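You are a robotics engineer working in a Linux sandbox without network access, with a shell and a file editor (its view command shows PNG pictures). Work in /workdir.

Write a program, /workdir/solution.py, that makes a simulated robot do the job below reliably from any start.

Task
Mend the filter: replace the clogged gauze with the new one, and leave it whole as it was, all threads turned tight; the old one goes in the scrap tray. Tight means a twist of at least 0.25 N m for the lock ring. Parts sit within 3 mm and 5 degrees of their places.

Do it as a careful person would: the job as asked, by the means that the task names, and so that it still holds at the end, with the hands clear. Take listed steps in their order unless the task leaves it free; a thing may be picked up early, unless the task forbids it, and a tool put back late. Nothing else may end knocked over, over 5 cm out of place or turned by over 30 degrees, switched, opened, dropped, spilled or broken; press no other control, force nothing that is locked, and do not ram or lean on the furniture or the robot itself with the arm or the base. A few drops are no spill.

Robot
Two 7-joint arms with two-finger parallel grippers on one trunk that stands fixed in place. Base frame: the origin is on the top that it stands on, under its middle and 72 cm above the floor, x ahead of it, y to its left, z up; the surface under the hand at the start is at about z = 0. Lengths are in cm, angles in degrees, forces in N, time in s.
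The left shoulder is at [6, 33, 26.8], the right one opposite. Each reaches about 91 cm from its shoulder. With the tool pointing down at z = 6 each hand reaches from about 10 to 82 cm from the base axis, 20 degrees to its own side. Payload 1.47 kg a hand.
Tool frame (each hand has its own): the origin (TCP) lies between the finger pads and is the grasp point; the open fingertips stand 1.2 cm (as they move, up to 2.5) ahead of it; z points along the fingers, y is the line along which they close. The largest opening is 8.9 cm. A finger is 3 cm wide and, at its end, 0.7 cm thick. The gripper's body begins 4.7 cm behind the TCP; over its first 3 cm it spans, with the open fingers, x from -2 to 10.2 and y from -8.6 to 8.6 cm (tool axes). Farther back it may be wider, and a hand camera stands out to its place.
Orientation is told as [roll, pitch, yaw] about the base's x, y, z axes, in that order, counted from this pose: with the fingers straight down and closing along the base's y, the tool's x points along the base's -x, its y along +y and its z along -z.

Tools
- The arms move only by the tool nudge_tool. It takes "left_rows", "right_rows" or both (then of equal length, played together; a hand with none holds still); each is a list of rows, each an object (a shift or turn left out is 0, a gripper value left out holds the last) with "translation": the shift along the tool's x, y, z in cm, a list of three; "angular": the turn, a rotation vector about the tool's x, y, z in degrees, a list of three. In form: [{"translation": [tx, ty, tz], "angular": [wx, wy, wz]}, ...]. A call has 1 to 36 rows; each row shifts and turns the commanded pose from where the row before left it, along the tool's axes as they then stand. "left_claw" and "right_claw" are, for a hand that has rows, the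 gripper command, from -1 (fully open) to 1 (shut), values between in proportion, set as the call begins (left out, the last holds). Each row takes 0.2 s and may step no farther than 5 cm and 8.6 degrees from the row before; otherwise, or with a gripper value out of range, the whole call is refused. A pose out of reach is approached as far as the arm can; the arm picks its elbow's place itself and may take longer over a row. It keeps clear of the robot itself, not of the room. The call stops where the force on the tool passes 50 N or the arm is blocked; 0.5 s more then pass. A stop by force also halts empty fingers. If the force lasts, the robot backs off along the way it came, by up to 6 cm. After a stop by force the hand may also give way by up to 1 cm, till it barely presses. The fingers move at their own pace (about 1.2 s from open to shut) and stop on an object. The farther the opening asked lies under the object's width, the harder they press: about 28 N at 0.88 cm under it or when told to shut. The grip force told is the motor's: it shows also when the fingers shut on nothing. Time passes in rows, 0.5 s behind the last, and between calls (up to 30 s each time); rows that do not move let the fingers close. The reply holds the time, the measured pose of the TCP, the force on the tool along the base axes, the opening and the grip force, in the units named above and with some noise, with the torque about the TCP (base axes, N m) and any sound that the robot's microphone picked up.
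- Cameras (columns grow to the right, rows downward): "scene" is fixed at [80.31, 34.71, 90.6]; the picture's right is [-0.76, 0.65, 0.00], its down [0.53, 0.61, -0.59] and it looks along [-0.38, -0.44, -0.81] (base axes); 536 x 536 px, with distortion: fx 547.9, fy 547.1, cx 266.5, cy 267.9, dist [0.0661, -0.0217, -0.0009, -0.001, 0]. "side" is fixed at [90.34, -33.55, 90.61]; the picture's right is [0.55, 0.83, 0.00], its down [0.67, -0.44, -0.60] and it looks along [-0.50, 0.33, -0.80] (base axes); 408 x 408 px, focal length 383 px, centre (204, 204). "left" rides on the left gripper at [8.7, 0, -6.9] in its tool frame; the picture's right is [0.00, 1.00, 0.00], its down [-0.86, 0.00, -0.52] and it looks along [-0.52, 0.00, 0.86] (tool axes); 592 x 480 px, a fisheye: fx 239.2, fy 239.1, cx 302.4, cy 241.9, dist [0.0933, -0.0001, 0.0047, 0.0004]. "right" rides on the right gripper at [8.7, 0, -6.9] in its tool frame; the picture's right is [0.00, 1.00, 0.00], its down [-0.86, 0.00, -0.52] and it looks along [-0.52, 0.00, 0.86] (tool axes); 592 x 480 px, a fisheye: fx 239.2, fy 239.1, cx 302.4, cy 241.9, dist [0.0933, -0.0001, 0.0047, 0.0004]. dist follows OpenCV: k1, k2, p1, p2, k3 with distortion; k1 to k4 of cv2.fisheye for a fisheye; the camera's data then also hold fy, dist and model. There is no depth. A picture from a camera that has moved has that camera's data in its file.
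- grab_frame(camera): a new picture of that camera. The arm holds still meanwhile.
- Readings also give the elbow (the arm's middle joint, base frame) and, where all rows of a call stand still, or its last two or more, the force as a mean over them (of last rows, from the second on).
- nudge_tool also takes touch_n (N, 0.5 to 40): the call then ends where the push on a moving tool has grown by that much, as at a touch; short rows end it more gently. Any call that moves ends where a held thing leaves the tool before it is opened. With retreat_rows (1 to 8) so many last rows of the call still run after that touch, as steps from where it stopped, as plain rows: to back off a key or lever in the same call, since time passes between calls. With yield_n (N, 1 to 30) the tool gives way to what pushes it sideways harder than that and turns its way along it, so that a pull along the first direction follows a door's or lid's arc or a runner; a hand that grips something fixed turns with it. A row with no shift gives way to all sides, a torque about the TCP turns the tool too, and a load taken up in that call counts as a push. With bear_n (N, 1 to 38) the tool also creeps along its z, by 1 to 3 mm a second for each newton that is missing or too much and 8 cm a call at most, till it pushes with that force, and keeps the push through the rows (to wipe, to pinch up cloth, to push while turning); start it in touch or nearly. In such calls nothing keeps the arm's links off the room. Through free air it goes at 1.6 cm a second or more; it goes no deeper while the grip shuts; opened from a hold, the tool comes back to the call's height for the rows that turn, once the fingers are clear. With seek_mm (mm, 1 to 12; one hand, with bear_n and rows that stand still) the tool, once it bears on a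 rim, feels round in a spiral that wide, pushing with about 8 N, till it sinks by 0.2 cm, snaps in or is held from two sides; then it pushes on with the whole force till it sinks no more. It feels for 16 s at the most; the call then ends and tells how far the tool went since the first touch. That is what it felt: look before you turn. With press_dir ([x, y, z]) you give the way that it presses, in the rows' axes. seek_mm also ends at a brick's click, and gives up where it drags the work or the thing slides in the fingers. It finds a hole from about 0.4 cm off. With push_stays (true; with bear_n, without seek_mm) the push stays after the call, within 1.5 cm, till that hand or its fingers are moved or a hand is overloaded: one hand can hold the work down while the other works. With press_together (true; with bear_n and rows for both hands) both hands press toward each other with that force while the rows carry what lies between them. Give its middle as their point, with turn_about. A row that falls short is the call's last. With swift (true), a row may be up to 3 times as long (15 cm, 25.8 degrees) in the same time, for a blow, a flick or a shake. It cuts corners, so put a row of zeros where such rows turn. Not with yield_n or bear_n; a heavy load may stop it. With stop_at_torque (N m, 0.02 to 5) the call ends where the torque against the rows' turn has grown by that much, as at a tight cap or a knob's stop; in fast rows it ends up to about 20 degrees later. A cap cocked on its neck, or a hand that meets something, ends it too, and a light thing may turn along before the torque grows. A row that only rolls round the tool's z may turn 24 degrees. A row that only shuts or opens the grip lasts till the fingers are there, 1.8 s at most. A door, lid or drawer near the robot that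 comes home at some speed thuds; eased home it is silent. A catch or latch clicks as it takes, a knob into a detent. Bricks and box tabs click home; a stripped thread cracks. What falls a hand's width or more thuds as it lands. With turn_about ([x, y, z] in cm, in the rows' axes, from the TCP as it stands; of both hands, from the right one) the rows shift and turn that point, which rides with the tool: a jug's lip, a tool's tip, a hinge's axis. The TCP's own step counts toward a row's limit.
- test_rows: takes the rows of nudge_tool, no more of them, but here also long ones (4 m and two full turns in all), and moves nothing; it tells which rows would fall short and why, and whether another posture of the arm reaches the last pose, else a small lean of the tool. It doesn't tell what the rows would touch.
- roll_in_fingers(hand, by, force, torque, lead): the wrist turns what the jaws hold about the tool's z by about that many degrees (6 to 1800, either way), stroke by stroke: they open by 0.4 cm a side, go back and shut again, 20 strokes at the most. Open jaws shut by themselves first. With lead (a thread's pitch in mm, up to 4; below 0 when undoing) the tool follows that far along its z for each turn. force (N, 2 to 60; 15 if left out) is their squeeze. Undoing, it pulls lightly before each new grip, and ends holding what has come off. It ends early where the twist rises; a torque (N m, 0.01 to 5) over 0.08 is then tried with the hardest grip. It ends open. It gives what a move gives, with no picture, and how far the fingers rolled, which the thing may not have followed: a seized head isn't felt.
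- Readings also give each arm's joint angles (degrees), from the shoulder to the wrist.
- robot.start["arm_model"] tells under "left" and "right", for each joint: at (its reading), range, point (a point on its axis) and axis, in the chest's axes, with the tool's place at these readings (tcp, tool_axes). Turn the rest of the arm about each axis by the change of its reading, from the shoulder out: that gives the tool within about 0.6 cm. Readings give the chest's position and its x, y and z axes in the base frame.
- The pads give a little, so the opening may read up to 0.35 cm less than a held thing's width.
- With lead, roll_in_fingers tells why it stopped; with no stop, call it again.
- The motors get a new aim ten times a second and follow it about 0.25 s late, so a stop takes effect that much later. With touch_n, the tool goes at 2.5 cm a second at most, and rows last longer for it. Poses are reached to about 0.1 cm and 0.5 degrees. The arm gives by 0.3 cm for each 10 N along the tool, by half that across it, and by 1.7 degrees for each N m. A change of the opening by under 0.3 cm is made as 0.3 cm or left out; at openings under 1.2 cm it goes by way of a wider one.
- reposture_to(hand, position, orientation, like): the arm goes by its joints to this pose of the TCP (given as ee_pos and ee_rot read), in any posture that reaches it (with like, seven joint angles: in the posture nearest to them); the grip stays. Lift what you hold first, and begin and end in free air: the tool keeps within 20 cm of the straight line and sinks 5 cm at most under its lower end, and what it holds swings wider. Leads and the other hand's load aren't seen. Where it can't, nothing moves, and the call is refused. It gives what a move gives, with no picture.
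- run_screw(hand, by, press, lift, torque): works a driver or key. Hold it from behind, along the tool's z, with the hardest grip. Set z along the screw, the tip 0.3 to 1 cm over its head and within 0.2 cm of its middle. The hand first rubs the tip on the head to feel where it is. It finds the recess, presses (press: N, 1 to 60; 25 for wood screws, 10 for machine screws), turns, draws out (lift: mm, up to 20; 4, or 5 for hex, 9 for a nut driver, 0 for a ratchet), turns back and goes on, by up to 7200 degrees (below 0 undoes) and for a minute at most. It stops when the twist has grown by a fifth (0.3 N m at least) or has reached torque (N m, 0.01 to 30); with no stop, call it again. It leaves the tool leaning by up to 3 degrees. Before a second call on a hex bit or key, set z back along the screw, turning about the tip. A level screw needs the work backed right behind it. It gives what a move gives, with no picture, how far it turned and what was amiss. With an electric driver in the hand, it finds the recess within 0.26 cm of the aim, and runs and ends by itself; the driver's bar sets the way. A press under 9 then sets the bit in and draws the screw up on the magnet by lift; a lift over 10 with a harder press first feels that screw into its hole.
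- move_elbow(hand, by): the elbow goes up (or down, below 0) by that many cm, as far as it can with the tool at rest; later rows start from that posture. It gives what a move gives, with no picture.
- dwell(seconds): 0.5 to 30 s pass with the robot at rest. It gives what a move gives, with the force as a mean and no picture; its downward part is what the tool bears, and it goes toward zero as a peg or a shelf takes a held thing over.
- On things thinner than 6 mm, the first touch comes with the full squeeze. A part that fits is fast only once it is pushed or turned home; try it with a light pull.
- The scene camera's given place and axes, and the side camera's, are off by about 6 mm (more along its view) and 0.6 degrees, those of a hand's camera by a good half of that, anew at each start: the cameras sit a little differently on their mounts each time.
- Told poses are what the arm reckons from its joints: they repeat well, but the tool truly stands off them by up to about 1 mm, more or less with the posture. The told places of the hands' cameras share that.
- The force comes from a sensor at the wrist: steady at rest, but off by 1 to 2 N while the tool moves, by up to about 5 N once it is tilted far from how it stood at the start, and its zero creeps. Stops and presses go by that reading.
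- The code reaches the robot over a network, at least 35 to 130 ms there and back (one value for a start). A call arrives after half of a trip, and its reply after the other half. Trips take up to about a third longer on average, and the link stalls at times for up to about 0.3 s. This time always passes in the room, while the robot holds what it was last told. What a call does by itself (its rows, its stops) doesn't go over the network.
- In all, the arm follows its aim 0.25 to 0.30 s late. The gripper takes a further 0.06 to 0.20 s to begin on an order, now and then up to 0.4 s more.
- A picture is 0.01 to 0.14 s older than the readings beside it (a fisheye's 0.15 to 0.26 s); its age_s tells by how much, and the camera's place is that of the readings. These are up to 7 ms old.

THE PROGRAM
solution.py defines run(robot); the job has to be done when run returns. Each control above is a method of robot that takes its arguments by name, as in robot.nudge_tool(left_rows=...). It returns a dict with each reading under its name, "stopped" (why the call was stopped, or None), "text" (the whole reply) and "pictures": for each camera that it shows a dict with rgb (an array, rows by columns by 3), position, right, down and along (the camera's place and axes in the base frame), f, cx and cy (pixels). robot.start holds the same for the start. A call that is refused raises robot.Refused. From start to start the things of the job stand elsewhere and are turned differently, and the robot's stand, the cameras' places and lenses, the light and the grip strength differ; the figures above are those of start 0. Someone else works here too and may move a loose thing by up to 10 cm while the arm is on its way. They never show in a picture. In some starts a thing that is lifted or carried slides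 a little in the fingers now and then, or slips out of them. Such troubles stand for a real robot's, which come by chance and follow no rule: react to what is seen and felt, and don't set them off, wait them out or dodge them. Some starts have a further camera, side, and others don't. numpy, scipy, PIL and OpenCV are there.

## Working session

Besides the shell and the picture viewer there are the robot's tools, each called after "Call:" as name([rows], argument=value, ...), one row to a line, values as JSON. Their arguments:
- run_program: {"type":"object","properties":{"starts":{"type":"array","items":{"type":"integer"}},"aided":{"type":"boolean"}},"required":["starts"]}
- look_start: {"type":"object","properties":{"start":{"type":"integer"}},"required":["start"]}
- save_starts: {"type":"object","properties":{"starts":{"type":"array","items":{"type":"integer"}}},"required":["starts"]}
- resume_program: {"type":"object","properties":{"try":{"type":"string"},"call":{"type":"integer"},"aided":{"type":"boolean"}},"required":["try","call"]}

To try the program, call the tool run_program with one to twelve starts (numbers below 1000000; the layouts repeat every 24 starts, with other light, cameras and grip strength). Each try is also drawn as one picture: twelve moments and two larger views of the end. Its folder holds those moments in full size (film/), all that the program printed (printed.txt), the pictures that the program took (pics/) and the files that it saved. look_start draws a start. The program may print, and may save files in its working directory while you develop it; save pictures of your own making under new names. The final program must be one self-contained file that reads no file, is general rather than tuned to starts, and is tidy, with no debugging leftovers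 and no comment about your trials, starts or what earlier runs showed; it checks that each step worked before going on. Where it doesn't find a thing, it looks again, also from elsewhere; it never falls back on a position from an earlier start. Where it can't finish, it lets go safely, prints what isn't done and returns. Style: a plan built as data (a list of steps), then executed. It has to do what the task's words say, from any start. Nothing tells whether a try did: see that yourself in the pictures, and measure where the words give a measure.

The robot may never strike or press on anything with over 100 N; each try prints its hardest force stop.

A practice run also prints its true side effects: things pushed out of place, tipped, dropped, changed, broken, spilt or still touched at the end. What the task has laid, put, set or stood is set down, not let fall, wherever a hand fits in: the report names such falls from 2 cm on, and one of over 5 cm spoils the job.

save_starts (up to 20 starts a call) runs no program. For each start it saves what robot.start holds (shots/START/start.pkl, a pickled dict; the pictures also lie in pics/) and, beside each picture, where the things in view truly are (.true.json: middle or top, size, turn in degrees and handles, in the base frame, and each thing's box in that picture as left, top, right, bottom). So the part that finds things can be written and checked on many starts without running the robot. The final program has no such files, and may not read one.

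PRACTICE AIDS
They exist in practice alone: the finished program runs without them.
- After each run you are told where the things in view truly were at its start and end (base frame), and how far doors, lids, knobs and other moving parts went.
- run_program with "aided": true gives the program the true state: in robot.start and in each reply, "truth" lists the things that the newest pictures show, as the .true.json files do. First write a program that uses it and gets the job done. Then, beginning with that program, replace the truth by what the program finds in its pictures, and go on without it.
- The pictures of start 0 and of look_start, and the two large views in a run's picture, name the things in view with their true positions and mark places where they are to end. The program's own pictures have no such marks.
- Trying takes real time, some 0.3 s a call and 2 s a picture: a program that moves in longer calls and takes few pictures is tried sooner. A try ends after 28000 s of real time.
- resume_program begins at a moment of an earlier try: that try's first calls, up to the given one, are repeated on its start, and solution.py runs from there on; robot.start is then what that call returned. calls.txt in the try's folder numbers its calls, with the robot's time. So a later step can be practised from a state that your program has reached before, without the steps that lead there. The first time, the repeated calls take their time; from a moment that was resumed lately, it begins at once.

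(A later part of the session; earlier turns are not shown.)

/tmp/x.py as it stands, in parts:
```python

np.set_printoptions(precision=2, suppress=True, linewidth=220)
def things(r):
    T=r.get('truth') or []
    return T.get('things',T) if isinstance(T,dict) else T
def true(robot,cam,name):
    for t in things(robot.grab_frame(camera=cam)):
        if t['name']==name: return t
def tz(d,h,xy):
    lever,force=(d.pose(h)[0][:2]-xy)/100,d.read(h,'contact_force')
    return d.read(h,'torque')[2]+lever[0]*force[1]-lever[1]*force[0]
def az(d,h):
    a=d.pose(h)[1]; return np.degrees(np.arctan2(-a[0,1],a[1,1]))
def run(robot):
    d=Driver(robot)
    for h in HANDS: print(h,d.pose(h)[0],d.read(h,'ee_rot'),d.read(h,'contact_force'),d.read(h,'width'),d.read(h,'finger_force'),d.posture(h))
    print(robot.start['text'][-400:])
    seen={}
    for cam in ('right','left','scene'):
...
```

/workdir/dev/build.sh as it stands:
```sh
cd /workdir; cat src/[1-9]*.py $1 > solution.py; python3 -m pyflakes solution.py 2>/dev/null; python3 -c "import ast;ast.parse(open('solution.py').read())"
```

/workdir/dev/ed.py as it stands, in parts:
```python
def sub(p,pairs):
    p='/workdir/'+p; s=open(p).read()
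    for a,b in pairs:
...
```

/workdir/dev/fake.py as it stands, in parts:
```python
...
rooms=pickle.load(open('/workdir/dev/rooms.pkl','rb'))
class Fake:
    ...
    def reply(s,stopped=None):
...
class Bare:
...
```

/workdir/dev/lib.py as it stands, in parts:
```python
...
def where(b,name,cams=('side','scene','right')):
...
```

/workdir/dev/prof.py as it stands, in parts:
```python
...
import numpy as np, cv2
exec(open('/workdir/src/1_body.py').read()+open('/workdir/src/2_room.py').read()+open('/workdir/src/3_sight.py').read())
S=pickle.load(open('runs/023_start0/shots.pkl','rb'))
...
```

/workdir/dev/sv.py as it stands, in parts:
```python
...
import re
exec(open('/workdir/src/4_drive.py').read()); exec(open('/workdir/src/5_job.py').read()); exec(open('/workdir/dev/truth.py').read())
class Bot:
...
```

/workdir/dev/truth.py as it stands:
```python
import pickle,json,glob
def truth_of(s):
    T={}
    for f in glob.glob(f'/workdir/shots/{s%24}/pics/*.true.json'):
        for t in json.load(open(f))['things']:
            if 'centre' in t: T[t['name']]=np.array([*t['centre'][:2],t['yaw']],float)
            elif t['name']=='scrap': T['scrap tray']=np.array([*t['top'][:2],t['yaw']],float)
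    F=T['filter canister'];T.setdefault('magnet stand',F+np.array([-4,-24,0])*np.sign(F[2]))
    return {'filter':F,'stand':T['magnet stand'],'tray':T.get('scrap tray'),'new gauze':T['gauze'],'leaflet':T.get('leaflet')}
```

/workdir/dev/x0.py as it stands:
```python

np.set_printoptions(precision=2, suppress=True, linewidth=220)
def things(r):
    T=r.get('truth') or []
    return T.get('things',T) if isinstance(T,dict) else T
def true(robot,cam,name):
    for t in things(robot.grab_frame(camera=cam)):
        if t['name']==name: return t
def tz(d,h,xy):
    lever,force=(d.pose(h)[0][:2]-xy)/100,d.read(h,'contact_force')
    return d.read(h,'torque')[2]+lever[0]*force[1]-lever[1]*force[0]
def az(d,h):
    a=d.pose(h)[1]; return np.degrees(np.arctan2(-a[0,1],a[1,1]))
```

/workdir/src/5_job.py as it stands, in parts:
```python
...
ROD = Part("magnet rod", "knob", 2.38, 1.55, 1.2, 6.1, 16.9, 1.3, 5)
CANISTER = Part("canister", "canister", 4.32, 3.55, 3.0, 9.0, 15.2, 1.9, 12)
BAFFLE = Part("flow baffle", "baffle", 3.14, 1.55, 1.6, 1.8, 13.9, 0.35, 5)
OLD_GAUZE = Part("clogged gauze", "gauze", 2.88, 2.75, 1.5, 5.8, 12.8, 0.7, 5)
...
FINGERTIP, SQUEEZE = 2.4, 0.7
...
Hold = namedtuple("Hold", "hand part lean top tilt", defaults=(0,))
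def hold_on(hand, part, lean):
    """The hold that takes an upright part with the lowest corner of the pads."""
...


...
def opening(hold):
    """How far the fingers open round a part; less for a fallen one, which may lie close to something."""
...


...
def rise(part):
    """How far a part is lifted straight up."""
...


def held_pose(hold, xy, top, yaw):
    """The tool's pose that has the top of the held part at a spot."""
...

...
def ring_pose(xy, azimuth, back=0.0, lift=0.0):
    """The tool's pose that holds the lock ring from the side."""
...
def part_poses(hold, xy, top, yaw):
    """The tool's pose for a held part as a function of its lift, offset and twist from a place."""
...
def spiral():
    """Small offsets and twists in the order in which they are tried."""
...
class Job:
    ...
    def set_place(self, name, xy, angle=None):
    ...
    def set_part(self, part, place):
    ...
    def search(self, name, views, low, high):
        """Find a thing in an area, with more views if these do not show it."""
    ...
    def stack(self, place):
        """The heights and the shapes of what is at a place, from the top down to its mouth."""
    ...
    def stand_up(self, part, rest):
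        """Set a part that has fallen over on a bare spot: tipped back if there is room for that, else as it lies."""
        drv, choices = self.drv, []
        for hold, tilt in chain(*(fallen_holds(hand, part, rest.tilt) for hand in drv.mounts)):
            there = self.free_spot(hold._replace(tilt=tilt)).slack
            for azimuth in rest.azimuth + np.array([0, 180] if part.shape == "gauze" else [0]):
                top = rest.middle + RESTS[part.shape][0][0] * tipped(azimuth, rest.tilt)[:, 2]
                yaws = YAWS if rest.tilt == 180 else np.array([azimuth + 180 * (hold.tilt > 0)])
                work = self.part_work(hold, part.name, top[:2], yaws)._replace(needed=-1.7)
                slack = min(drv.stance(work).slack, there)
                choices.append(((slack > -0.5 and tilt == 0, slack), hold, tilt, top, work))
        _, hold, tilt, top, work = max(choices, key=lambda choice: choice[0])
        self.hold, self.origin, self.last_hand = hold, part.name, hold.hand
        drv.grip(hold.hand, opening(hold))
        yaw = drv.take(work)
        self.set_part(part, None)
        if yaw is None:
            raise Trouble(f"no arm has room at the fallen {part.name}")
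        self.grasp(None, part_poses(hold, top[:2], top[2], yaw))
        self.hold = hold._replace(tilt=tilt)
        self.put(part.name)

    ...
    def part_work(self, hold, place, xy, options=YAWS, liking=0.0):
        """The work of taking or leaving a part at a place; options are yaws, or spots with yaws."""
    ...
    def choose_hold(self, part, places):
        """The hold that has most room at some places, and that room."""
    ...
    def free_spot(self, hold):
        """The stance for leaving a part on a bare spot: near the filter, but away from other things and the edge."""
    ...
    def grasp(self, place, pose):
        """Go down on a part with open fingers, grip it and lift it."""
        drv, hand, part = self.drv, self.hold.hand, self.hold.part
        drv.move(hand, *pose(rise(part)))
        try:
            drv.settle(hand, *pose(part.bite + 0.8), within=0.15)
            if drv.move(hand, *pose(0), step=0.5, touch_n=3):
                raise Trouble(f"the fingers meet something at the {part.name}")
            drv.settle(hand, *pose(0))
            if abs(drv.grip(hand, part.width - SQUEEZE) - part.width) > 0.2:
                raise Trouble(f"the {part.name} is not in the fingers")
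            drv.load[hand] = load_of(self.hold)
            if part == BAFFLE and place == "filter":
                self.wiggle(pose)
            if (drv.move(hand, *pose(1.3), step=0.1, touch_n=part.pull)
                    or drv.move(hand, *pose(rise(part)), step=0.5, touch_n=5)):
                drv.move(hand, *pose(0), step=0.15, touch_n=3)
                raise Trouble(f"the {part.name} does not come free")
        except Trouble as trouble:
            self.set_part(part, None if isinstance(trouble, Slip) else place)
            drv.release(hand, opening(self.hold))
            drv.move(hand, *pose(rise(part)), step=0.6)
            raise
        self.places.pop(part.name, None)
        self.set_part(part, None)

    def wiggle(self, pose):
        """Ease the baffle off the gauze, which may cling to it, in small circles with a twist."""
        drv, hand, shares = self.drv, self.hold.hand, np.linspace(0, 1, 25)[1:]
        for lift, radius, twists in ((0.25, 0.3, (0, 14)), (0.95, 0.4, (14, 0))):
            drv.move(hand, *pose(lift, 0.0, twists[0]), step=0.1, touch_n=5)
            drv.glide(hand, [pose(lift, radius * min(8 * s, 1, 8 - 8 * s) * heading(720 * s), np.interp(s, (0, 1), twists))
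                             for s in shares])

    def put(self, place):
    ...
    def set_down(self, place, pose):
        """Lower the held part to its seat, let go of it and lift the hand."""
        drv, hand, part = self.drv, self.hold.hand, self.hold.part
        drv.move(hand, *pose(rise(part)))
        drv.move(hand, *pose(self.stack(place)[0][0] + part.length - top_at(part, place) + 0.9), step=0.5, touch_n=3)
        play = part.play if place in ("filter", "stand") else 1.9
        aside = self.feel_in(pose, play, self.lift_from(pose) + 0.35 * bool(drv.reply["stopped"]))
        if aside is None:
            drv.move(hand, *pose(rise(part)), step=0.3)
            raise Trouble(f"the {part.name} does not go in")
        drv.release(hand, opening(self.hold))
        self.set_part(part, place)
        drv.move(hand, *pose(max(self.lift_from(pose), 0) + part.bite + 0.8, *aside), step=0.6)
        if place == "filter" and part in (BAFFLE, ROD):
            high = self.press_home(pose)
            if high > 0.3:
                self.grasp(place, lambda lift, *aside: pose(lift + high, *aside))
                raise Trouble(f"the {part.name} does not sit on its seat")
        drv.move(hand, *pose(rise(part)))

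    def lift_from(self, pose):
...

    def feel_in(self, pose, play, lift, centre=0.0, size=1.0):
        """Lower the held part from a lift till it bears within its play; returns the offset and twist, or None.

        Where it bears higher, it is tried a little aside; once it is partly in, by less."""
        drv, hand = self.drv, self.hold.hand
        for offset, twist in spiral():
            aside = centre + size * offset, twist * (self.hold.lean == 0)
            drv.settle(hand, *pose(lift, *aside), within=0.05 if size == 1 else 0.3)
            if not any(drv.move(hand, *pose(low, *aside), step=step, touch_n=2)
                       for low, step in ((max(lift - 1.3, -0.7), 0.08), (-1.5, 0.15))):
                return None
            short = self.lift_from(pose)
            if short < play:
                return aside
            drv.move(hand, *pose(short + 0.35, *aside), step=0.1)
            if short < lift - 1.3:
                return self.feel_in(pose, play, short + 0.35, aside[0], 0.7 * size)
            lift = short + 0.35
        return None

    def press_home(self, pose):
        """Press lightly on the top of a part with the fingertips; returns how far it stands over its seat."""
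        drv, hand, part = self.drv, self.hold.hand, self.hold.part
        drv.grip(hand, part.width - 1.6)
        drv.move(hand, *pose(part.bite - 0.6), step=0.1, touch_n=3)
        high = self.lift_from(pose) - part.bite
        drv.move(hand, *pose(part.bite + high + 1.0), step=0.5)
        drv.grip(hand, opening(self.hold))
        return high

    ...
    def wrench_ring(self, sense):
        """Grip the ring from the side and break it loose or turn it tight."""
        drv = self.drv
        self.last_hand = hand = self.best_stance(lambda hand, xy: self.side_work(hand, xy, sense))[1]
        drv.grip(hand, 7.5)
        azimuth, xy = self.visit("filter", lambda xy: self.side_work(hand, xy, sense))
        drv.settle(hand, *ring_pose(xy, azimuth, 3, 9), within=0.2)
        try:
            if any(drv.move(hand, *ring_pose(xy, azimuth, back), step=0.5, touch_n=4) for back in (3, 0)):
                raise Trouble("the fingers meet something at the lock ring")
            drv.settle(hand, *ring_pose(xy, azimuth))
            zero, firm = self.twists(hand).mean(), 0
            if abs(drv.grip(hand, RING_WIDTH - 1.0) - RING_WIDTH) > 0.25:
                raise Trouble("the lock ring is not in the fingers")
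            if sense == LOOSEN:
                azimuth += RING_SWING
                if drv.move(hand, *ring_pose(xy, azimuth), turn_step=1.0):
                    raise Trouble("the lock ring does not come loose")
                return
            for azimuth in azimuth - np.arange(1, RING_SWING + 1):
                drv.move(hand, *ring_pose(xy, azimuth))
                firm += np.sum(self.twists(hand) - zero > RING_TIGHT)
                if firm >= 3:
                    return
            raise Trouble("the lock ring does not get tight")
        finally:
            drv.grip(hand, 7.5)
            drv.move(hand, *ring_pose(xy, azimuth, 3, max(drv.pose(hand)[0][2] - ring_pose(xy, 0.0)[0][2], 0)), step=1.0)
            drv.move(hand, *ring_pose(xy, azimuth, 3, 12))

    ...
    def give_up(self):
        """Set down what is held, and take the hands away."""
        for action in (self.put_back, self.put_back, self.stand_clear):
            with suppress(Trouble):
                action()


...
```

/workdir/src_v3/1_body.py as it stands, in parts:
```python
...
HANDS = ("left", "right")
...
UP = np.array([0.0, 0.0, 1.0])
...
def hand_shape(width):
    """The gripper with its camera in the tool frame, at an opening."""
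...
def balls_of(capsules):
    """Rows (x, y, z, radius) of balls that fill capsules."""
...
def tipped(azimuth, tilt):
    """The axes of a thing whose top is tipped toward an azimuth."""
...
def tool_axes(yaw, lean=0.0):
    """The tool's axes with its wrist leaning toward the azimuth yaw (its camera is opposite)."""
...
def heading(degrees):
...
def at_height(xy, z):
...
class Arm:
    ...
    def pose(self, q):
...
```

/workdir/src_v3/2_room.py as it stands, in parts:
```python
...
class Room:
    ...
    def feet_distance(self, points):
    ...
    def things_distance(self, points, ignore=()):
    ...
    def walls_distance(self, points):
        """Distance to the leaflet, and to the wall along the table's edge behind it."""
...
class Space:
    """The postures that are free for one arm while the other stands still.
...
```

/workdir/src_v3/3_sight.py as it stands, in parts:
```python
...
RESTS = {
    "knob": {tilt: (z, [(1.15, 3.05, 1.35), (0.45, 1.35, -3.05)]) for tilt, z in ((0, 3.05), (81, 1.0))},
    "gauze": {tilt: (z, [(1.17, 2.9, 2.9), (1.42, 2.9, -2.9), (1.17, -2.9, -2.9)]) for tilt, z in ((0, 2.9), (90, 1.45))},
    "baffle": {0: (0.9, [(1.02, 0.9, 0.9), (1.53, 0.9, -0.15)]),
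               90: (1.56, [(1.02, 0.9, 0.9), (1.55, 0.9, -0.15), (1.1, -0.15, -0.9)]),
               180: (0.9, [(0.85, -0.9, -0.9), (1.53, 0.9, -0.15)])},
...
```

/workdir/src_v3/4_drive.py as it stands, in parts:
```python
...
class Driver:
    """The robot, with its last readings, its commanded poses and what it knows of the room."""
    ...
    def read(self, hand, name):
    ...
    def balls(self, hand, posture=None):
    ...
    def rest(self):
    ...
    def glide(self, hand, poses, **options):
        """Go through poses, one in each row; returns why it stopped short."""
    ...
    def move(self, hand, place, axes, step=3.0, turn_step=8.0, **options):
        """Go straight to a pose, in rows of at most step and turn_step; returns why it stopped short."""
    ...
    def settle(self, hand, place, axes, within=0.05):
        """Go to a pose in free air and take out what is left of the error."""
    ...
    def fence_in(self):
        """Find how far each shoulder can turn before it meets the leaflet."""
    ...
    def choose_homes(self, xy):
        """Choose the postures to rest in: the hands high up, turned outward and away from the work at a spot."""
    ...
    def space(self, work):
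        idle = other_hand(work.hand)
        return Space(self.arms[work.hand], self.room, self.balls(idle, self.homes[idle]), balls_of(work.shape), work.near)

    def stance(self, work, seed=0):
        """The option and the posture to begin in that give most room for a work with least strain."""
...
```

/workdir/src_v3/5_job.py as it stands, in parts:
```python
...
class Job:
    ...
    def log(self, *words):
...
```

```bash
cd /workdir; python3 - <<'EOF'
import glob,re,collections
C=collections.defaultdict(list)
for f in sorted(glob.glob('runs/05[0-5]_start*/log.txt')+glob.glob('runs/04[5-9]_start*/log.txt')):
    step=None; seq=[]
    def flush():
        if seq: C[step].append((len(seq),f.split('/')[1],[s for s in seq]))
    for l in open(f):
        if ' STEP ' in l: flush(); seq=[]; step=l.split('STEP ')[1].strip()
        m=re.search(r' put (.*?) \[(.*?)\] (\S+) short (\S+)',l)
        if m: seq.append(float(m.group(4)))
    flush()
for k,v in C.items():
    print(k,len(v),sorted(collections.Counter(n for n,_,_ in v).items()))
    for n,f,s in v:
        if n>2 and not f.startswith('055'): print('    ',f,s[:24])
EOF
```

```text
put the magnet rod in its stand 24 [(1, 16), (2, 6), (4, 1), (31, 1)]
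     051_start89 [4.16, 4.34, 4.33, 4.25, 3.6, 3.87, 4.23, 4.42, 4.36, 4.35, 4.34, 4.26, 4.3, 4.21, 4.28, 4.29, 4.36, 4.43, 4.43, 4.42, 4.43, 4.45, 4.41, 4.43]
     051_start89 [4.08, 4.23, 4.22, 0.69]
set the canister and ring aside 34 [(1, 34)]
put the clogged gauze in the scrap tray 31 [(1, 27), (2, 4)]
set the flow baffle aside 30 [(1, 30)]
fit the new gauze 29 [(1, 20), (2, 3), (3, 1), (4, 3), (5, 2)]
     050_start7 [0.08, 0.94, 1.01, 0.01]
     051_start79 [1.06, 1.04, 1.11, 0.01]
     053_start105 [0.95, 1.2, 1.1, 1.02, -0.01]
     053_start114 [1.02, 0.96, 0.08]
     053_start96 [0.9, 1.11, 1.19, 0.96, -0.0]
fit the flow baffle 29 [(1, 29)]
fit the canister and ring 29 [(1, 28), (2, 1)]
fit the magnet rod 28 [(1, 16), (2, 5), (3, 3), (4, 2), (8, 2)]
     050_start7 [2.25, 2.51, 2.56, 2.71, 2.96, 3.01, 3.13, 0.04]
     051_start83 [1.35, 1.43, 0.47]
     051_start86 [4.17, 4.2, 0.84]
     051_start92 [4.2, 4.17, -0.01]
     051_start97 [4.1, 4.24, 4.1, 0.02]
     053_start106 [3.95, 3.91, 3.15, 0.02]
     053_start109 [4.2, 3.14, 2.03, 2.24, 2.36, 2.57, 2.22, 0.06]
draw the magnet rod and stow it 19 [(1, 18), (3, 1)]
```

```bash
cd /workdir; cat > /tmp/x1.py <<'EOF'
def run(robot):
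    d=Driver(robot); h='right'; axes=tool_axes(0.0); c=np.array([16.0,20.02]); top=22.6
    for r in (0.0,0.1,0.17,0.25):
      for a in ((0,) if r==0 else (0,60,120,180,240,300)):
        xy=c+r*heading(a)
        d.settle(h,at_height(xy,top),axes); p0=d.pose(h)[0]; f0=d.read(h,'contact_force')
        st=d.move(h,at_height(xy,top-1.5),axes,step=0.08,touch_n=2)
        p1=d.pose(h)[0]; f1=d.read(h,'contact_force')-f0; d.rest(); f2=d.read(h,'contact_force')-f0
        print(r,a,'before',p0[:2]-c,'after',p1[:2]-c,'z %.2f'%p1[2],bool(st),f1,f2)
        d.move(h,at_height(xy,top),axes,step=0.1)
    t=true(robot,'right','magnet rod'); print(t['centre'],t['tilt'],d.pose(h)[0])
EOF
cat dev/x0.py /tmp/x1.py > /tmp/x.py; sh dev/build.sh /tmp/x.py
```

```text
(no output)
```

Call:
resume_program(try="057_start142", call=826, aided=true)

```text
start 142: the program ran to its end; ended at 1583 s after 162 calls; force stops 0; side effects: sf magnet is still touched; picture: runs/062_start142/film.png
truly, at the start (base frame, cm): gauze middle [30.0, 4.1, 2.9], turned -32.0 degrees; filter canister middle [16.0, 20.0, 11.3], turned 90.0 degrees; magnet rod middle [16.0, 20.0, 13.9], turned 90.0 degrees; lock ring middle [16.0, 20.0, 7.3], turned 90.0 degrees; scrap top [20.8, 41.4, 0.4], turned 97.0 degrees; magnet stand middle [12.0, -4.0, 1.5], turned 90.0 degrees
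truly, at the end (base frame, cm): filter canister middle [16.0, 20.0, 11.3], turned 89.0 degrees; magnet rod middle [16.2, 19.7, 18.7], turned 81.0 degrees; lock ring middle [16.0, 20.0, 7.3], turned -155.0 degrees; clogged gauze middle [21.0, 41.0, 3.3], turned 154.0 degrees; scrap top [20.8, 41.4, 0.4], turned 97.0 degrees; scrap tray middle [20.8, 41.4, 1.3], turned 97.0 degrees; magnet stand middle [12.0, -4.0, 1.5], turned 90.0 degrees; leaflet middle [-14.0, 36.4, 13.3], turned 90.0 degrees
0.0 0 before [-0.01  0.01] after [0.04 0.  ] z 21.07 False [-0.3  0.1  0.4] [0.1 0.1 0.1]
0.1 0 before [0.14 0.04] after [0.09 0.05] z 21.96 True [-0.1 -0.5  0.3] [ 0.1 -0.1  0. ]
0.1 60 before [0.03 0.11] after [0.   0.07] z 22.00 True [-0.3 -0.4  0.5] [-0.1 -0.3  0.4]
0.1 120 before [-0.12  0.06] after [-0.07  0.06] z 21.94 True [ 0.4 -0.2  0.1] [ 0.1 -0.5  0. ]
0.1 180 before [-0.1   0.03] after [-0.12  0.04] z 21.05 False [-0.1  0.3  0.2] [-0.2  0.2  0.2]
0.1 240 before [-0.02 -0.05] after [-0.01 -0.06] z 21.06 False [ 0.   0.8 -0.1] [ 0.   0.3 -0.1]
0.1 300 before [ 0.06 -0.14] after [-0.03 -0.04] z 21.89 True [-0.2  1.3  0.2] [-1.2 -0.1  1.1]
0.17 0 before [ 0.23 -0.06] after [ 0.11 -0.01] z 21.99 True [-0.5  0.4  0.5] [0.  0.2 0.5]
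0.17 60 before [0.1  0.15] after [0.08 0.14] z 22.05 True [-0.5 -0.3  0.5] [-0.2  0.   0.5]
0.17 120 before [-0.05  0.16] after [-0.04  0.12] z 21.95 True [ 0.4 -0.6  0.5] [ 0.2 -0.5  0.6]
0.17 180 before [-0.21  0.04] after [-0.16  0.02] z 21.90 True [ 0.3 -0.2 -0.4] [ 2.4 -0.4  0.1]
0.17 240 before [-0.13 -0.15] after [-0.07 -0.09] z 21.94 True [0.7 1.1 0.1] [1.4 0.9 1.2]
0.17 300 before [ 0.13 -0.15] after [ 0.01 -0.06] z 21.97 True [-1.1  0.1  0.6] [-1.2  1.1  0.8]
0.25 0 before [ 0.21 -0.02] after [0.13 0.01] z 22.03 True [-0.5  0.   0.5] [-0.4  0.   0.1]
0.25 60 before [0.16 0.22] after [0.09 0.16] z 22.12 True [ 0.1 -0.4  0.1] [ 0.1 -0.5 -0.2]
0.25 120 before [-0.16  0.23] after [-0.13  0.18] z 22.05 True [ 0.6 -0.7  0. ] [ 0.3 -0.6  0.1]
0.25 180 before [-0.26 -0.03] after [-0.16  0.02] z 21.99 True [1.2 0.2 0.9] [0.8 0.2 0.6]
0.25 240 before [-0.14 -0.18] after [-0.08 -0.09] z 21.81 True [ 0.1  1.  -0.2] [ 0.8  3.2 -0.6]
0.25 300 before [ 0.08 -0.25] after [ 0.05 -0.18] z 22.03 True [-0.2  1.2  0.5] [-0.5  2.3  1.1]
[16.2, 19.7, 18.7] 0 [16.16 19.7  22.63]
```

```bash
cd /workdir; cat dev/fake.py | head -80; cat dev/common.py | head -30
```

```text
# kinematic stand-in for the robot: tests the planning on the layouts, with the true places
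import sys,time,pickle
src=''.join(open('/workdir/src/'+f).read() for f in sorted(__import__('os').listdir('/workdir/src')) if f.endswith('.py'))
exec(src); exec(open('/workdir/dev/truth.py').read())
np.set_printoptions(precision=1,suppress=True,linewidth=200)
rooms=pickle.load(open('/workdir/dev/rooms.pkl','rb'))
class Fake:
    class Refused(Exception): pass
    def __init__(s,n):
        s.start=pickle.load(open(f'/workdir/shots/{n}/start.pkl','rb')); s.A={h:Arm(s.start,h) for h in HANDS}
        s.q={h:np.array(s.start[h+'_joint angles'],float) for h in HANDS}; s.w={h:8.9 for h in HANDS}; s.n=0; s.swings=0; s.tz=0; s.ring=0
    def reply(s,stopped=None):
        s.n+=1; r={'stopped':stopped}
        for h in HANDS:
            p,R=s.A[h].pose(s.q[h])
            r.update({h+'_ee_pos':p[0],h+'_ee_rot':Rotation.from_matrix(R[0]@TOOL_DOWN).as_euler('xyz',degrees=True),h+'_joint angles':s.q[h],h+'_width':s.w[h],h+'_finger_force':20.0,h+'_contact_force':np.zeros(3),h+'_torque':np.array([0,0,s.tz])})
        return r
    def dwell(s,seconds): s.tz+=0.03; return s.reply()
    def reposture_to(s,hand,position,orientation,like): s.q[hand]=np.array(like); s.swings+=1; return s.reply()
    def nudge_tool(s,**kw):
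        h='left' if 'left_rows' in kw else 'right'; A=s.A[h]; p,R=[x[0] for x in A.pose(s.q[h])]
        if h+'_claw' in kw:
            w=(1-kw[h+'_claw'])*4.45
            s.w[h]=next((x for x,d in ((2.38,.7),(4.32,.7),(3.14,.7),(2.88,.7),(5.9,1)) if abs(w+d-x)<1e-3),w)
        for row in kw[h+'_rows']:
            p=p+R@np.array(row.get('translation',[0,0,0]),float); R=R@Rotation.from_rotvec(row.get('angular',[0,0,0]),degrees=True).as_matrix()
            q,ok=A.solve(s.q[h],p,R); s.q[h]=q[0]
            if not ok[0]: print('   !! unreachable',h,p,q[0]); return s.reply('blocked')
        if kw.get('touch_n')==2: return s.reply('touch')
        if 'stop_at_torque' in kw:
            s.ring+=abs(sum(r['angular'][2] for r in kw[h+'_rows']))
            if s.ring>1090: return s.reply('torque')
        return s.reply()
class Bare:
    def shows(s,c,p): return np.ones(p.shape[:2])
    def sees(s,p): return np.ones(p.shape[:2],bool)
def test(n,verbose=False,move=None):
    T=truth_of(n); out=[]; F=Fake(n)
    def survey(s):
        s.room.table,s.room.leaflet=rooms[n]; s.views=[Bare()]
        if T['leaflet'] is not None: s.room.leaflet=T['leaflet']
        s.drv.fence_in(); s.drv.choose_homes(T['filter'][:2])
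        if verbose: print(s.drv.homes,[a.fence for a in s.drv.arms.values()])
        for k in ('filter','tray','stand','new gauze'):
            p=T[k] if T[k] is not None else print('no',k)
            s.set_place(k,p,p[2])
        s.drv.mounts={h:np.zeros(6) for h in HANDS}; s.axis={h:T['filter'][:2] for h in HANDS}
        if move: move(s)
    Job.measure=lambda s,h,v,p:s.places[p][:2]
    Job.press_home=lambda s,p:0.0
    Driver.look=lambda s,c:None
    Driver.view=lambda s,c,p:None
    Job.log=lambda s,*w: (print(*w) if verbose else None, out.append('|') if w[0]=='STEP' else None)
    def take(s,work):
        o=_take(s,work)
        if o is None: return None
        sl=s.slack_ahead(work,o); st=s.arms[work.hand].strain(s.posture(work.hand)[None])[0]
        if verbose: print('   took',work.hand,work.near,o,'%.1f'%sl,s.posture(work.hand).round())
        out.append('%s%.1f'%(work.hand[0],sl)+('*'*int(st/80))); return o
    Driver.take=take
    def pick(s,hold):
        if hold.lean: out.append('L%d'%hold.lean)
        _pick(s,hold)
    Job.pick=pick
    Job.feel_in=lambda s,pose,*a:(s.drv.move(s.hold.hand,*pose(0)),(np.zeros(2),0.0))[1]
    PLAN[0]=PLAN[0]._replace(action=survey); PLAN[1]=PLAN[1]._replace(action=lambda s:None)
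    t0=time.time(); run(F); print(n,' '.join(out),'swings',F.swings,'%.0fs'%(time.time()-t0),flush=True)
_take=Driver.take; _pick=Job.pick
if __name__=='__main__':
    for n in sys.argv[1:]: test(int(n),len(sys.argv)==2)
import sys,pickle,time,glob,os,json
import numpy as np, cv2
exec(''.join(open('/workdir/src/'+f).read() for f in ('1_body.py','2_room.py','3_sight.py')))
np.set_printoptions(precision=2,suppress=True,linewidth=200)
def sheet(ims,c,out='view/a.png'):
    ims=list(ims)
    while len(ims)%c: ims.append(np.zeros_like(ims[0]))
    cv2.imwrite(out,np.vstack([np.hstack(ims[i:i+c]) for i in range(0,len(ims),c)]))
def shots(r): return pickle.load(open(r+'/shots.pkl','rb'))
def view_of(s,fix=True):
    p=dict(s['pic']); p['rgb']=cv2.imdecode(p.pop('jpg'),1)
    if fix and s['pose'] is not None: p['position']=s['pose'][0]+s['pose'][1]@(8.67,0,-6.92)
    return View(p,s['balls'],np.zeros(6) if s['mount'] is None else s['mount'])
def runs(*pats): return [r for p in pats for r in sorted(glob.glob('runs/'+p+'_*')) if os.path.exists(r+'/shots.pkl')]
def crop(v,P,half=50,k=3,pts=None):
    c=v.pixels(np.array(P,float)[None])[0]
    M=np.float32([[k,0,k*half-k*c[0]],[0,k,k*half-k*c[1]]])
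    im=cv2.warpAffine(v.rgb.astype(np.uint8)[...,::-1].copy(),M,(2*half*k,2*half*k),flags=cv2.INTER_CUBIC)
    if pts is not None:
        for u in v.pixels(pts): cv2.circle(im,tuple(np.round(M@np.r_[u,1]).astype(int)),1,(255,0,255),-1)
    return im
```

```bash
cd /workdir; cat > dev/r3.py <<'EOF'
# room at fallen parts, for every hold, with and without the load in the hand's shape
import sys
args=sys.argv[1:]; sys.argv=['x']
exec(open('/workdir/dev/fake.py').read().split("if __name__")[0])
LE=(65.0,78.0,90.0,110.0,-90.0,-70.0,130.0,-50.0,-110.0)
def holds(hand,part,tilt):
    for lean in LE:
        signed = tilt if lean > 0 else -tilt
        axis, up = tool_axes(0.0, lean)[2], tool_axes(0.0, lean - signed)[2]
        top = (0, 0, FINGERTIP) + (1.05 - 1.5 * abs(up[0])) * up + min(part.bite - 1.45, 1.4) * axis
        yield Hold(hand, part, lean, top, signed)
def study(n):
    rng=np.random.default_rng(n)
    T=truth_of(n); F=Fake(n); Driver.view=lambda s,c,p:None; s=Job(F)
    s.room.table,s.room.leaflet=rooms[n]; s.views=[Bare()]
    if T['leaflet'] is not None: s.room.leaflet=T['leaflet']
    s.drv.fence_in(); s.drv.choose_homes(T['filter'][:2])
    for k in ('filter','tray','stand','new gauze'): s.set_place(k,T[k],T[k][2])
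    s.drv.mounts={h:np.zeros(6) for h in HANDS}
    s.set_part(ROD,'stand')
    for p in (CANISTER,BAFFLE):
        h=s.choose_hold(p,['filter'])[0]; s.set_place(p.name,s.free_spot(h).option,0.0); s.set_part(p,p.name)
    s.set_part(OLD_GAUZE,None); out=[]
    for part,tilt in ((OLD_GAUZE,90),(ROD,81),(CANISTER,98),(BAFFLE,90))*3:
        was=s.where[part]; old=s.places.get(part.name); s.set_part(part,None)
        while 1:
            a=s.places[rng.choice(['stand','tray','new gauze','canister'])][:2]; u=rng.random()
            xy=a*u+(1-u)*s.places['filter'][:2]+rng.normal(0,6,2); az=rng.uniform(0,360)
            P=at_height(xy+np.linspace(-.4,.4,3)[:,None]*part.length*heading(az),1.0); r=part.radius*0.8
            d=s.room.things_distance(P).min()
            if d>r and s.room.walls_distance(P).min()>r and s.room.feet_distance(P).min()>r and (xy>s.room.table[0]+2).all() and (xy<s.room.table[1]-2).all(): break
        s.set_place(part.name,xy,0.0); s.set_part(part,part.name); middle=at_height(xy,RESTS[part.shape][tilt][0]); res=np.full((2,len(LE)),-9.)
        for hand in HANDS:
            for i,hold in enumerate(holds(hand,part,tilt)):
                for azimuth in az + np.array([0, 180] if part.shape == "gauze" else [0]):
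                    top = middle + RESTS[part.shape][0][0] * tipped(azimuth, tilt)[:, 2]
                    work = s.part_work(hold, part.name, top[:2], np.array([azimuth + 180 * (hold.tilt > 0)]))._replace(needed=-1.7)
                    if i<6: res[0,i]=max(res[0,i],s.drv.stance(work).slack)
                    res[1,i]=max(res[1,i],s.drv.stance(work._replace(shape=hand_shape(opening(hold)))).slack)
        out.append((n,part.name,d,s.room.feet_distance(P).min(),s.room.walls_distance(P).min(),res))
        if old is not None: s.places[part.name]=old
        s.set_part(part,was)
    pickle.dump(out,open(f'/tmp/r3_{n}.pkl','wb'))
for n in args: study(int(n))
EOF
export OMP_NUM_THREADS=1 OPENBLAS_NUM_THREADS=1; time (timeout 560 python3 dev/r3.py 0 1 4 7 11 & timeout 560 python3 dev/r3.py 12 14 17 3 21; wait); cat > /tmp/a.py <<'EOF'
import pickle,glob,numpy as np
R=[r for f in sorted(glob.glob('/tmp/r3_*.pkl')) for r in pickle.load(open(f,'rb'))]
A=np.array([[r[5][0,:6].max(),r[5][1,:6].max(),r[5][1].max()] for r in R]); print(len(R),(A>-1.7).mean(0),(A>-0.7).mean(0))
np.set_printoptions(precision=1,suppress=True,linewidth=200)
for r,a in zip(R,A):
    if a[0]<-1.7: print(r[0],r[1],np.round(r[2:5],1),a,r[5][1])
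EOF
python3 /tmp/a.py
```

```text
120 [0.875      0.91666667 0.94166667] [0.64166667 0.7        0.73333333]
12 magnet rod [2.5 5.8 8.3] [-1.8 -1.8 -1.8] [-4.4 -2.6 -1.8 -3.1 -1.8 -2.  -9.  -4.8 -2. ]
14 magnet rod [ 1.3  2.4 11.9] [-2.2 -2.2 -2.2] [-2.2 -2.2 -2.2 -3.2 -2.2 -2.2 -3.8 -2.2 -3.1]
14 magnet rod [ 3.3  3.8 30.6] [-2.2 -2.2 -1.6] [-2.5 -4.1 -4.3 -2.2 -4.3 -3.1 -1.8 -1.6 -2.2]
14 flow baffle [6.9 3.3 6.5] [-2.  -0.5 -0.5] [-0.5 -9.  -9.  -9.  -9.  -3.3 -9.  -2.4 -9. ]
17 magnet rod [ 4.7  2.3 21.7] [-2.3 -2.3 -1.4] [-8.  -9.  -9.  -2.3 -9.  -7.4 -1.4 -6.7 -3. ]
17 clogged gauze [ 2.6  1.4 33.7] [-2.5 -1.2 -1.1] [-1.2 -9.  -9.  -5.6 -9.  -2.6 -1.4 -1.1 -5.2]
17 magnet rod [ 1.3  2.1 32.3] [-9.  -9.  -2.2] [-9.  -9.  -9.  -9.  -9.  -9.  -2.2 -2.8 -9. ]
21 canister [ 6.6  3.2 25.5] [-2.7  3.5  4. ] [ 1.   1.1  1.3 -0.1 -0.4  3.5 -4.8  4.  -3.5]
21 magnet rod [ 1.7  2.5 24.8] [-2.2 -2.2 -2.2] [-2.2 -2.2 -2.2 -3.4 -2.6 -2.2 -9.  -2.2 -3.4]
21 magnet rod [ 1.8  3.1 25.1] [-2.1 -2.1 -0.9] [-2.1 -2.7 -4.2 -3.5 -4.2 -2.3 -3.5 -0.9 -3.6]
21 flow baffle [ 3.3  3.8 25.9] [-2.7 -2.7 -2.7] [-2.7 -2.8 -3.7 -3.9 -3.7 -9.  -3.5 -4.4 -3.9]
3 magnet rod [ 1.4  9.5 18.7] [-1.8 -1.8 -1.8] [-3.1 -2.2 -2.2 -5.3 -2.2 -1.8 -9.  -2.3 -2.2]
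3 canister [ 2.6  3.8 15. ] [-2.3 -2.3 -2.1] [-2.3 -2.4 -2.6 -3.8 -9.  -2.3 -2.5 -2.1 -3.8]
7 magnet rod [ 3.1  1.9 21.3] [-2.6 -0.9 -0.9] [-1.2 -0.9 -2.1 -9.  -1.6 -1.1 -5.7 -2.4 -9. ]
7 flow baffle [ 2.5  2.6 22.8] [-1.9 -1.5 -1.5] [-2.2 -1.7 -1.5 -3.9 -2.7 -1.9 -5.3 -2.2 -3.9]
real	3m57.748s
user	7m27.498s
sys	0m0.803s
```

```bash
cd /workdir; rm -rf src_v4; cp -r src src_v4; cat > /tmp/e.py <<'EOF'
exec(open('dev/ed.py').read())
s=open('src/5_job.py').read()
old=s[s.index("    def feel_in("):s.index("    def press_home(")]
new='''    def feel_in(self, pose, play, lift, idle, centre=0.0, size=1.0):
        """Lower the held part from a lift till it bears within its play; returns the offset and twist, or None.

        Where it bears higher, it is tried the way that a rim pushes it (idle is the force in free air),
        or else a little aside; once it is partly in, by less."""
        drv, hand = self.drv, self.hold.hand
        for offset, twist in spiral():
            offset, twist = centre + size * offset, twist * (self.hold.lean == 0)
            for _ in range(3):
                drv.settle(hand, *pose(lift, offset, twist), within=0.05 if size == 1 else 0.3)
                if not any(drv.move(hand, *pose(low, offset, twist), step=step, touch_n=2)
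                           for low, step in ((max(lift - 1.3, -0.7), 0.08), (-1.5, 0.15))):
                    return None
                short, push = self.lift_from(pose), (drv.read(hand, "contact_force") - idle)[:2]
                if short < play:
                    return offset, twist
                guided = np.linalg.norm(push) > 0.4
                if guided:
                    offset = (drv.pose(hand)[0] - pose(0)[0])[:2] + 0.06 * push / np.linalg.norm(push)
                drv.move(hand, *pose(short + 0.35, offset, twist), step=0.1)
                if short < lift - 1.3:
                    return self.feel_in(pose, play, short + 0.35, idle, offset, 0.7 * size)
                lift = short + 0.35
                if not guided:
                    break
        return None

'''
sub('src/5_job.py',[(old,new),
("""        drv.move(hand, *pose(rise(part)))
        drv.move(hand, *pose(self.stack(place)""","""        drv.move(hand, *pose(rise(part)))
        drv.rest()
        idle = drv.read(hand, "contact_force")
        drv.move(hand, *pose(self.stack(place)"""),
("""0.35 * bool(drv.reply["stopped"]))""","""0.35 * bool(drv.reply["stopped"]), idle)"""),
("""                work = self.part_work(hold, part.name, top[:2], yaws)._replace(needed=-1.7)
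""","""                work = self.part_work(hold, part.name, top[:2], yaws)
                work = work._replace(shape=hand_shape(opening(hold)), needed=-1.7)
"""),
("""            drv.glide(hand, [pose(lift, radius * min(8 * s, 1, 8 - 8 * s) * heading(720 * s), np.interp(s, (0, 1), twists))
                             for s in shares])
""","""            offsets = [radius * min(8 * s, 1, 8 - 8 * s) * heading(720 * s) for s in shares]
            drv.glide(hand, [pose(lift, *aside) for aside in zip(offsets, np.interp(shares, (0, 1), twists))])
"""),
("""            drv.move(hand, *ring_pose(xy, azimuth, 3, max(drv.pose(hand)[0][2] - ring_pose(xy, 0.0)[0][2], 0)), step=1.0)
""","""            lift = max(drv.pose(hand)[0][2] - ring_pose(xy, azimuth)[0][2], 0)
            drv.move(hand, *ring_pose(xy, azimuth, 3, lift), step=1.0)
"""),
("with suppress(Trouble):","with suppress(Trouble, self.drv.robot.Refused):"),
])
sub('src/3_sight.py',[("""(1.17, -2.9, -2.9)]) for tilt, z in ((0, 2.9), (90, 1.45))},""","""(1.17, -2.9, -2.9)])
              for tilt, z in ((0, 2.9), (90, 1.45))},""")])
sub('src/4_drive.py',[("""        return Space(self.arms[work.hand], self.room, self.balls(idle, self.homes[idle]), balls_of(work.shape), work.near)
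""","""        parked = self.balls(idle, self.homes[idle])
        return Space(self.arms[work.hand], self.room, parked, balls_of(work.shape), work.near)
""")])
open('dev/old_feel.py','w').write("class Old(Job):\n"+old)
EOF
python3 /tmp/e.py; cat > dev/x_feel.py <<'EOF'
class Count:
    def __init__(s,r): s.r=r; s.start=r.start; s.Refused=r.Refused; s.n=0; s.f=0
    def __getattr__(s,name):
        def call(**kw):
            r=getattr(s.r,name)(**kw)
            if kw.get('touch_n')==2 and r['stopped']: s.n+=1
            s.f=max(s.f,np.hypot(*r[H+'_contact_force'][:2])); return r
        return call
def run(robot):
    c=Count(robot); d=Driver(c); rng=np.random.default_rng(3)
    hold=hold_on(H,PART,LEAN); yaw=round(az(d,H)); t=true(robot,H,NAME); p=d.pose(H)[0]
    base=p[:2]-held_pose(hold,np.zeros(2),0,yaw)[0][:2]; xy0=base+np.array(TRUE_XY)-t['centre'][:2]
    print('at',p,yaw,t['centre'],xy0)
    up=p[2]-held_pose(hold,xy0,TOP,yaw)[0][2]
    for i in range(N):
        e=rng.uniform(0.08,0.3)*heading(rng.uniform(0,360)); pose=part_poses(hold,xy0+e,TOP,yaw); row=[]
        for cls in (Old,Job):
            j=cls.__new__(cls); j.drv,j.hold=d,hold
            d.move(H,*pose(up+1)); d.rest(); idle=d.read(H,'contact_force'); c.n=c.f=0; t0=d.reply['t']
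            a=j.feel_in(pose,PART.play,up,*([idle] if cls is Job else []))
            row.append('%s tries %2d side %.1f N %3.0f s %s'%(cls.__name__,c.n,c.f,d.reply['t']-t0,'FAIL' if a is None else 'ok'))
            d.move(H,d.pose(H)[0]+(up-j.lift_from(pose))*UP,pose(0)[1],step=0.3)
        t=true(robot,H,NAME); print(e,*row,np.array(t['centre'])-d.pose(H)[0],t['tilt'],sep=' | ')
EOF
echo "H,PART,LEAN,NAME,TRUE_XY,TOP,N='right',ROD,0.0,'magnet rod',(16.0,20.0),16.9,10" > /tmp/p.py
cat dev/x0.py dev/old_feel.py /tmp/p.py dev/x_feel.py > /tmp/x.py; sh dev/build.sh /tmp/x.py; grep grab_frame runs/057_start143/calls.txt | tail -22 | tr '\n' ';'; ls runs/057_start143/pics | grep png | tail -22 | tr '\n' ' '
```

```text
213 339.1 s grab_frame;219 345.7 s grab_frame;243 381.8 s grab_frame;247 386.1 s grab_frame;260 403.7 s grab_frame;271 421.6 s grab_frame;289 450.9 s grab_frame;302 469.6 s grab_frame;311 485.4 s grab_frame;326 508.9 s grab_frame;342 531.0 s grab_frame;348 536.9 s grab_frame;362 557.6 s grab_frame;382 585.3 s grab_frame;390 595.7 s grab_frame;406 624.9 s grab_frame;421 652.3 s grab_frame;425 657.6 s grab_frame;483 772.0 s grab_frame;518 814.0 s grab_frame;531 834.0 s grab_frame;553 867.0 s grab_frame;249_right.png 255_right.png 281_right.png 285_right.png 299_right.png 311_left.png 330_left.png 344_left.png 353_right.png 369_right.png 386_right.png 392_right.png 407_right.png 428_right.png 436_right.png 453_right.png 469_right.png 473_right.png 534_right.png 570_right.png 584_right.png 606_right.png 
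```

Call:
resume_program(try="057_start142", call=826, aided=true)

```text
start 142: the program ran to its end; ended at 2407 s after 725 calls; force stops 0; side effects: sf magnet is still touched; picture: runs/063_start142/film.png
truly, at the start (base frame, cm): gauze middle [30.0, 4.1, 2.9], turned -32.0 degrees; filter canister middle [16.0, 20.0, 11.3], turned 90.0 degrees; magnet rod middle [16.0, 20.0, 13.9], turned 90.0 degrees; lock ring middle [16.0, 20.0, 7.3], turned 90.0 degrees; scrap top [20.8, 41.4, 0.4], turned 97.0 degrees; magnet stand middle [12.0, -4.0, 1.5], turned 90.0 degrees
truly, at the end (base frame, cm): filter canister middle [16.0, 20.0, 11.3], turned 89.0 degrees; magnet rod middle [16.0, 20.0, 18.6], turned 79.0 degrees; lock ring middle [16.0, 20.0, 7.3], turned -155.0 degrees; clogged gauze middle [21.0, 41.0, 3.3], turned 154.0 degrees; scrap top [20.8, 41.4, 0.4], turned 97.0 degrees; scrap tray middle [20.8, 41.4, 1.3], turned 97.0 degrees; magnet stand middle [12.0, -4.0, 1.5], turned 90.0 degrees; leaflet middle [-14.0, 36.4, 13.3], turned 90.0 degrees
at [16.03 20.06 22.95] 0 [16.0, 20.0, 19.0] [16.03 20.06]
[0.01 0.1 ] | Old tries  6 side 1.0 N  59 s ok | Job tries  1 side 0.5 N  16 s ok | [-0.03  0.02 -4.03] | 1
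[-0.22 -0.13] | Old tries  3 side 1.3 N  30 s ok | Job tries  2 side 1.1 N  22 s ok | [ 0.   -0.01 -4.07] | 0
[-0.09  0.04] | Old tries  1 side 0.8 N  18 s ok | Job tries  1 side 0.7 N  20 s ok | [ 0.07 -0.06 -4.04] | 0
[0.1  0.16] | Old tries  6 side 1.1 N  51 s ok | Job tries  3 side 1.3 N  35 s ok | [-0.04 -0.05 -4.12] | 0
[0.18 0.16] | Old tries 14 side 1.1 N  96 s ok | Job tries 11 side 1.1 N  93 s ok | [ 0.02 -0.05 -4.35] | 0
[-0.17 -0.02] | Old tries  2 side 0.7 N  23 s ok | Job tries  1 side 0.6 N  13 s ok | [ 0.03  0.   -4.26] | 0
[-0.15 -0.09] | Old tries  4 side 2.5 N  40 s ok | Job tries  2 side 0.7 N  27 s ok | [ 0.03 -0.03 -4.3 ] | 0
[ 0.23 -0.07] | Old tries 13 side 1.7 N 110 s ok | Job tries  8 side 1.2 N  60 s ok | [ 0.03  0.01 -4.36] | 0
[-0.08 -0.11] | Old tries  1 side 0.8 N  13 s ok | Job tries  1 side 0.8 N  13 s ok | [ 0.03 -0.03 -4.28] | 0
[-0.06  0.22] | Old tries 15 side 1.5 N 111 s ok | Job tries  9 side 1.2 N  76 s ok | [ 0.05 -0.05 -4.32] | 0
```

```bash
cd /workdir; sed -n 326,334p runs/057_start143/calls.txt | tr '\n' ';'; sed -n 406,414p runs/057_start143/calls.txt | tr '\n' ';'; echo "H,PART,LEAN,NAME,TRUE_XY,TOP,N='right',NEW_GAUZE,0.0,'gauze',(16.0,20.0),12.8,8" > /tmp/p.py
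cat dev/x0.py dev/old_feel.py /tmp/p.py dev/x_feel.py > /tmp/x.py; sh dev/build.sh /tmp/x.py
```

```text
326 508.9 s grab_frame;327 509.9 s nudge_tool;328 513.5 s nudge_tool;329 514.3 s nudge_tool;330 515.3 s dwell;331 516.1 s nudge_tool;332 517.1 s dwell;333 517.9 s nudge_tool;334 519.1 s dwell;406 624.9 s grab_frame;407 626.0 s nudge_tool;408 627.4 s nudge_tool;409 628.1 s nudge_tool;410 629.2 s dwell;411 630.0 s nudge_tool;412 631.0 s dwell;413 635.0 s nudge_tool;414 642.8 s nudge_tool;
```

Call:
resume_program(try="057_start143", call=328, aided=true)

```text
start 143: the program ran to its end; ended at 1194 s after 538 calls; force stops 0; side effects: sf gauze is still touched; picture: runs/064_start143/film.png
truly, at the start (base frame, cm): gauze middle [24.4, -0.1, 2.9], turned -1.0 degrees; filter canister middle [16.0, 20.0, 11.3], turned 90.0 degrees; magnet rod middle [16.0, 20.0, 13.9], turned 90.0 degrees; lock ring middle [16.0, 20.0, 7.3], turned 90.0 degrees; scrap top [17.4, 47.1, 0.4], turned 72.0 degrees; scrap tray middle [17.4, 47.1, 1.3], turned 72.0 degrees
truly, at the end (base frame, cm): gauze middle [16.0, 20.0, 12.1], turned -77.0 degrees; flow baffle middle [27.0, 17.0, 0.9], turned 30.0 degrees; filter canister middle [3.0, 14.0, 3.9], turned 159.0 degrees; magnet rod middle [12.1, -3.9, 3.6], turned -15.0 degrees; lock ring middle [3.0, 14.0, 1.2], turned -76.0 degrees; clogged gauze middle [17.0, 47.0, 3.3], turned -75.0 degrees; scrap top [17.4, 47.1, 0.4], turned 72.0 degrees; magnet stand middle [12.0, -3.9, 1.5], turned 90.0 degrees; scrap tray middle [17.4, 47.1, 1.3], turned 72.0 degrees; leaflet middle [-13.5, 28.9, 13.3], turned 90.0 degrees
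at [15.93 19.98 14.58] 135 [16.0, 19.9, 12.0] [15.93 20.08]
[0.01 0.1 ] | Old tries  6 side 0.7 N  36 s ok | Job tries  5 side 0.7 N  50 s ok | [ 0.04 -0.07 -2.57] | 0
[-0.22 -0.13] | Old tries  2 side 1.0 N  15 s ok | Job tries  2 side 0.5 N  14 s ok | [ 0.05 -0.05 -2.52] | 0
[-0.09  0.04] | Old tries  7 side 1.0 N  50 s ok | Job tries  1 side 0.4 N   8 s ok | [ 0.04 -0.03 -2.53] | 1
[0.1  0.16] | Old tries  6 side 0.6 N  48 s ok | Job tries  6 side 1.1 N  51 s ok | [ 0.11 -0.08 -2.47] | 1
[0.18 0.16] | Old tries  6 side 2.0 N  53 s ok | Job tries 11 side 1.1 N  86 s ok | [ 0.12 -0.08 -2.45] | 1
[-0.17 -0.02] | Old tries  2 side 0.7 N  17 s ok | Job tries  2 side 0.9 N  17 s ok | [ 0.12 -0.1  -2.5 ] | 1
[-0.15 -0.09] | Old tries  2 side 2.5 N  16 s ok | Job tries  2 side 0.8 N  22 s ok | [ 0.09 -0.03 -2.49] | 0
[ 0.23 -0.07] | Old tries 13 side 1.2 N 105 s ok | Job tries  3 side 1.0 N  28 s ok | [ 0.11 -0.01 -2.46] | 0
```

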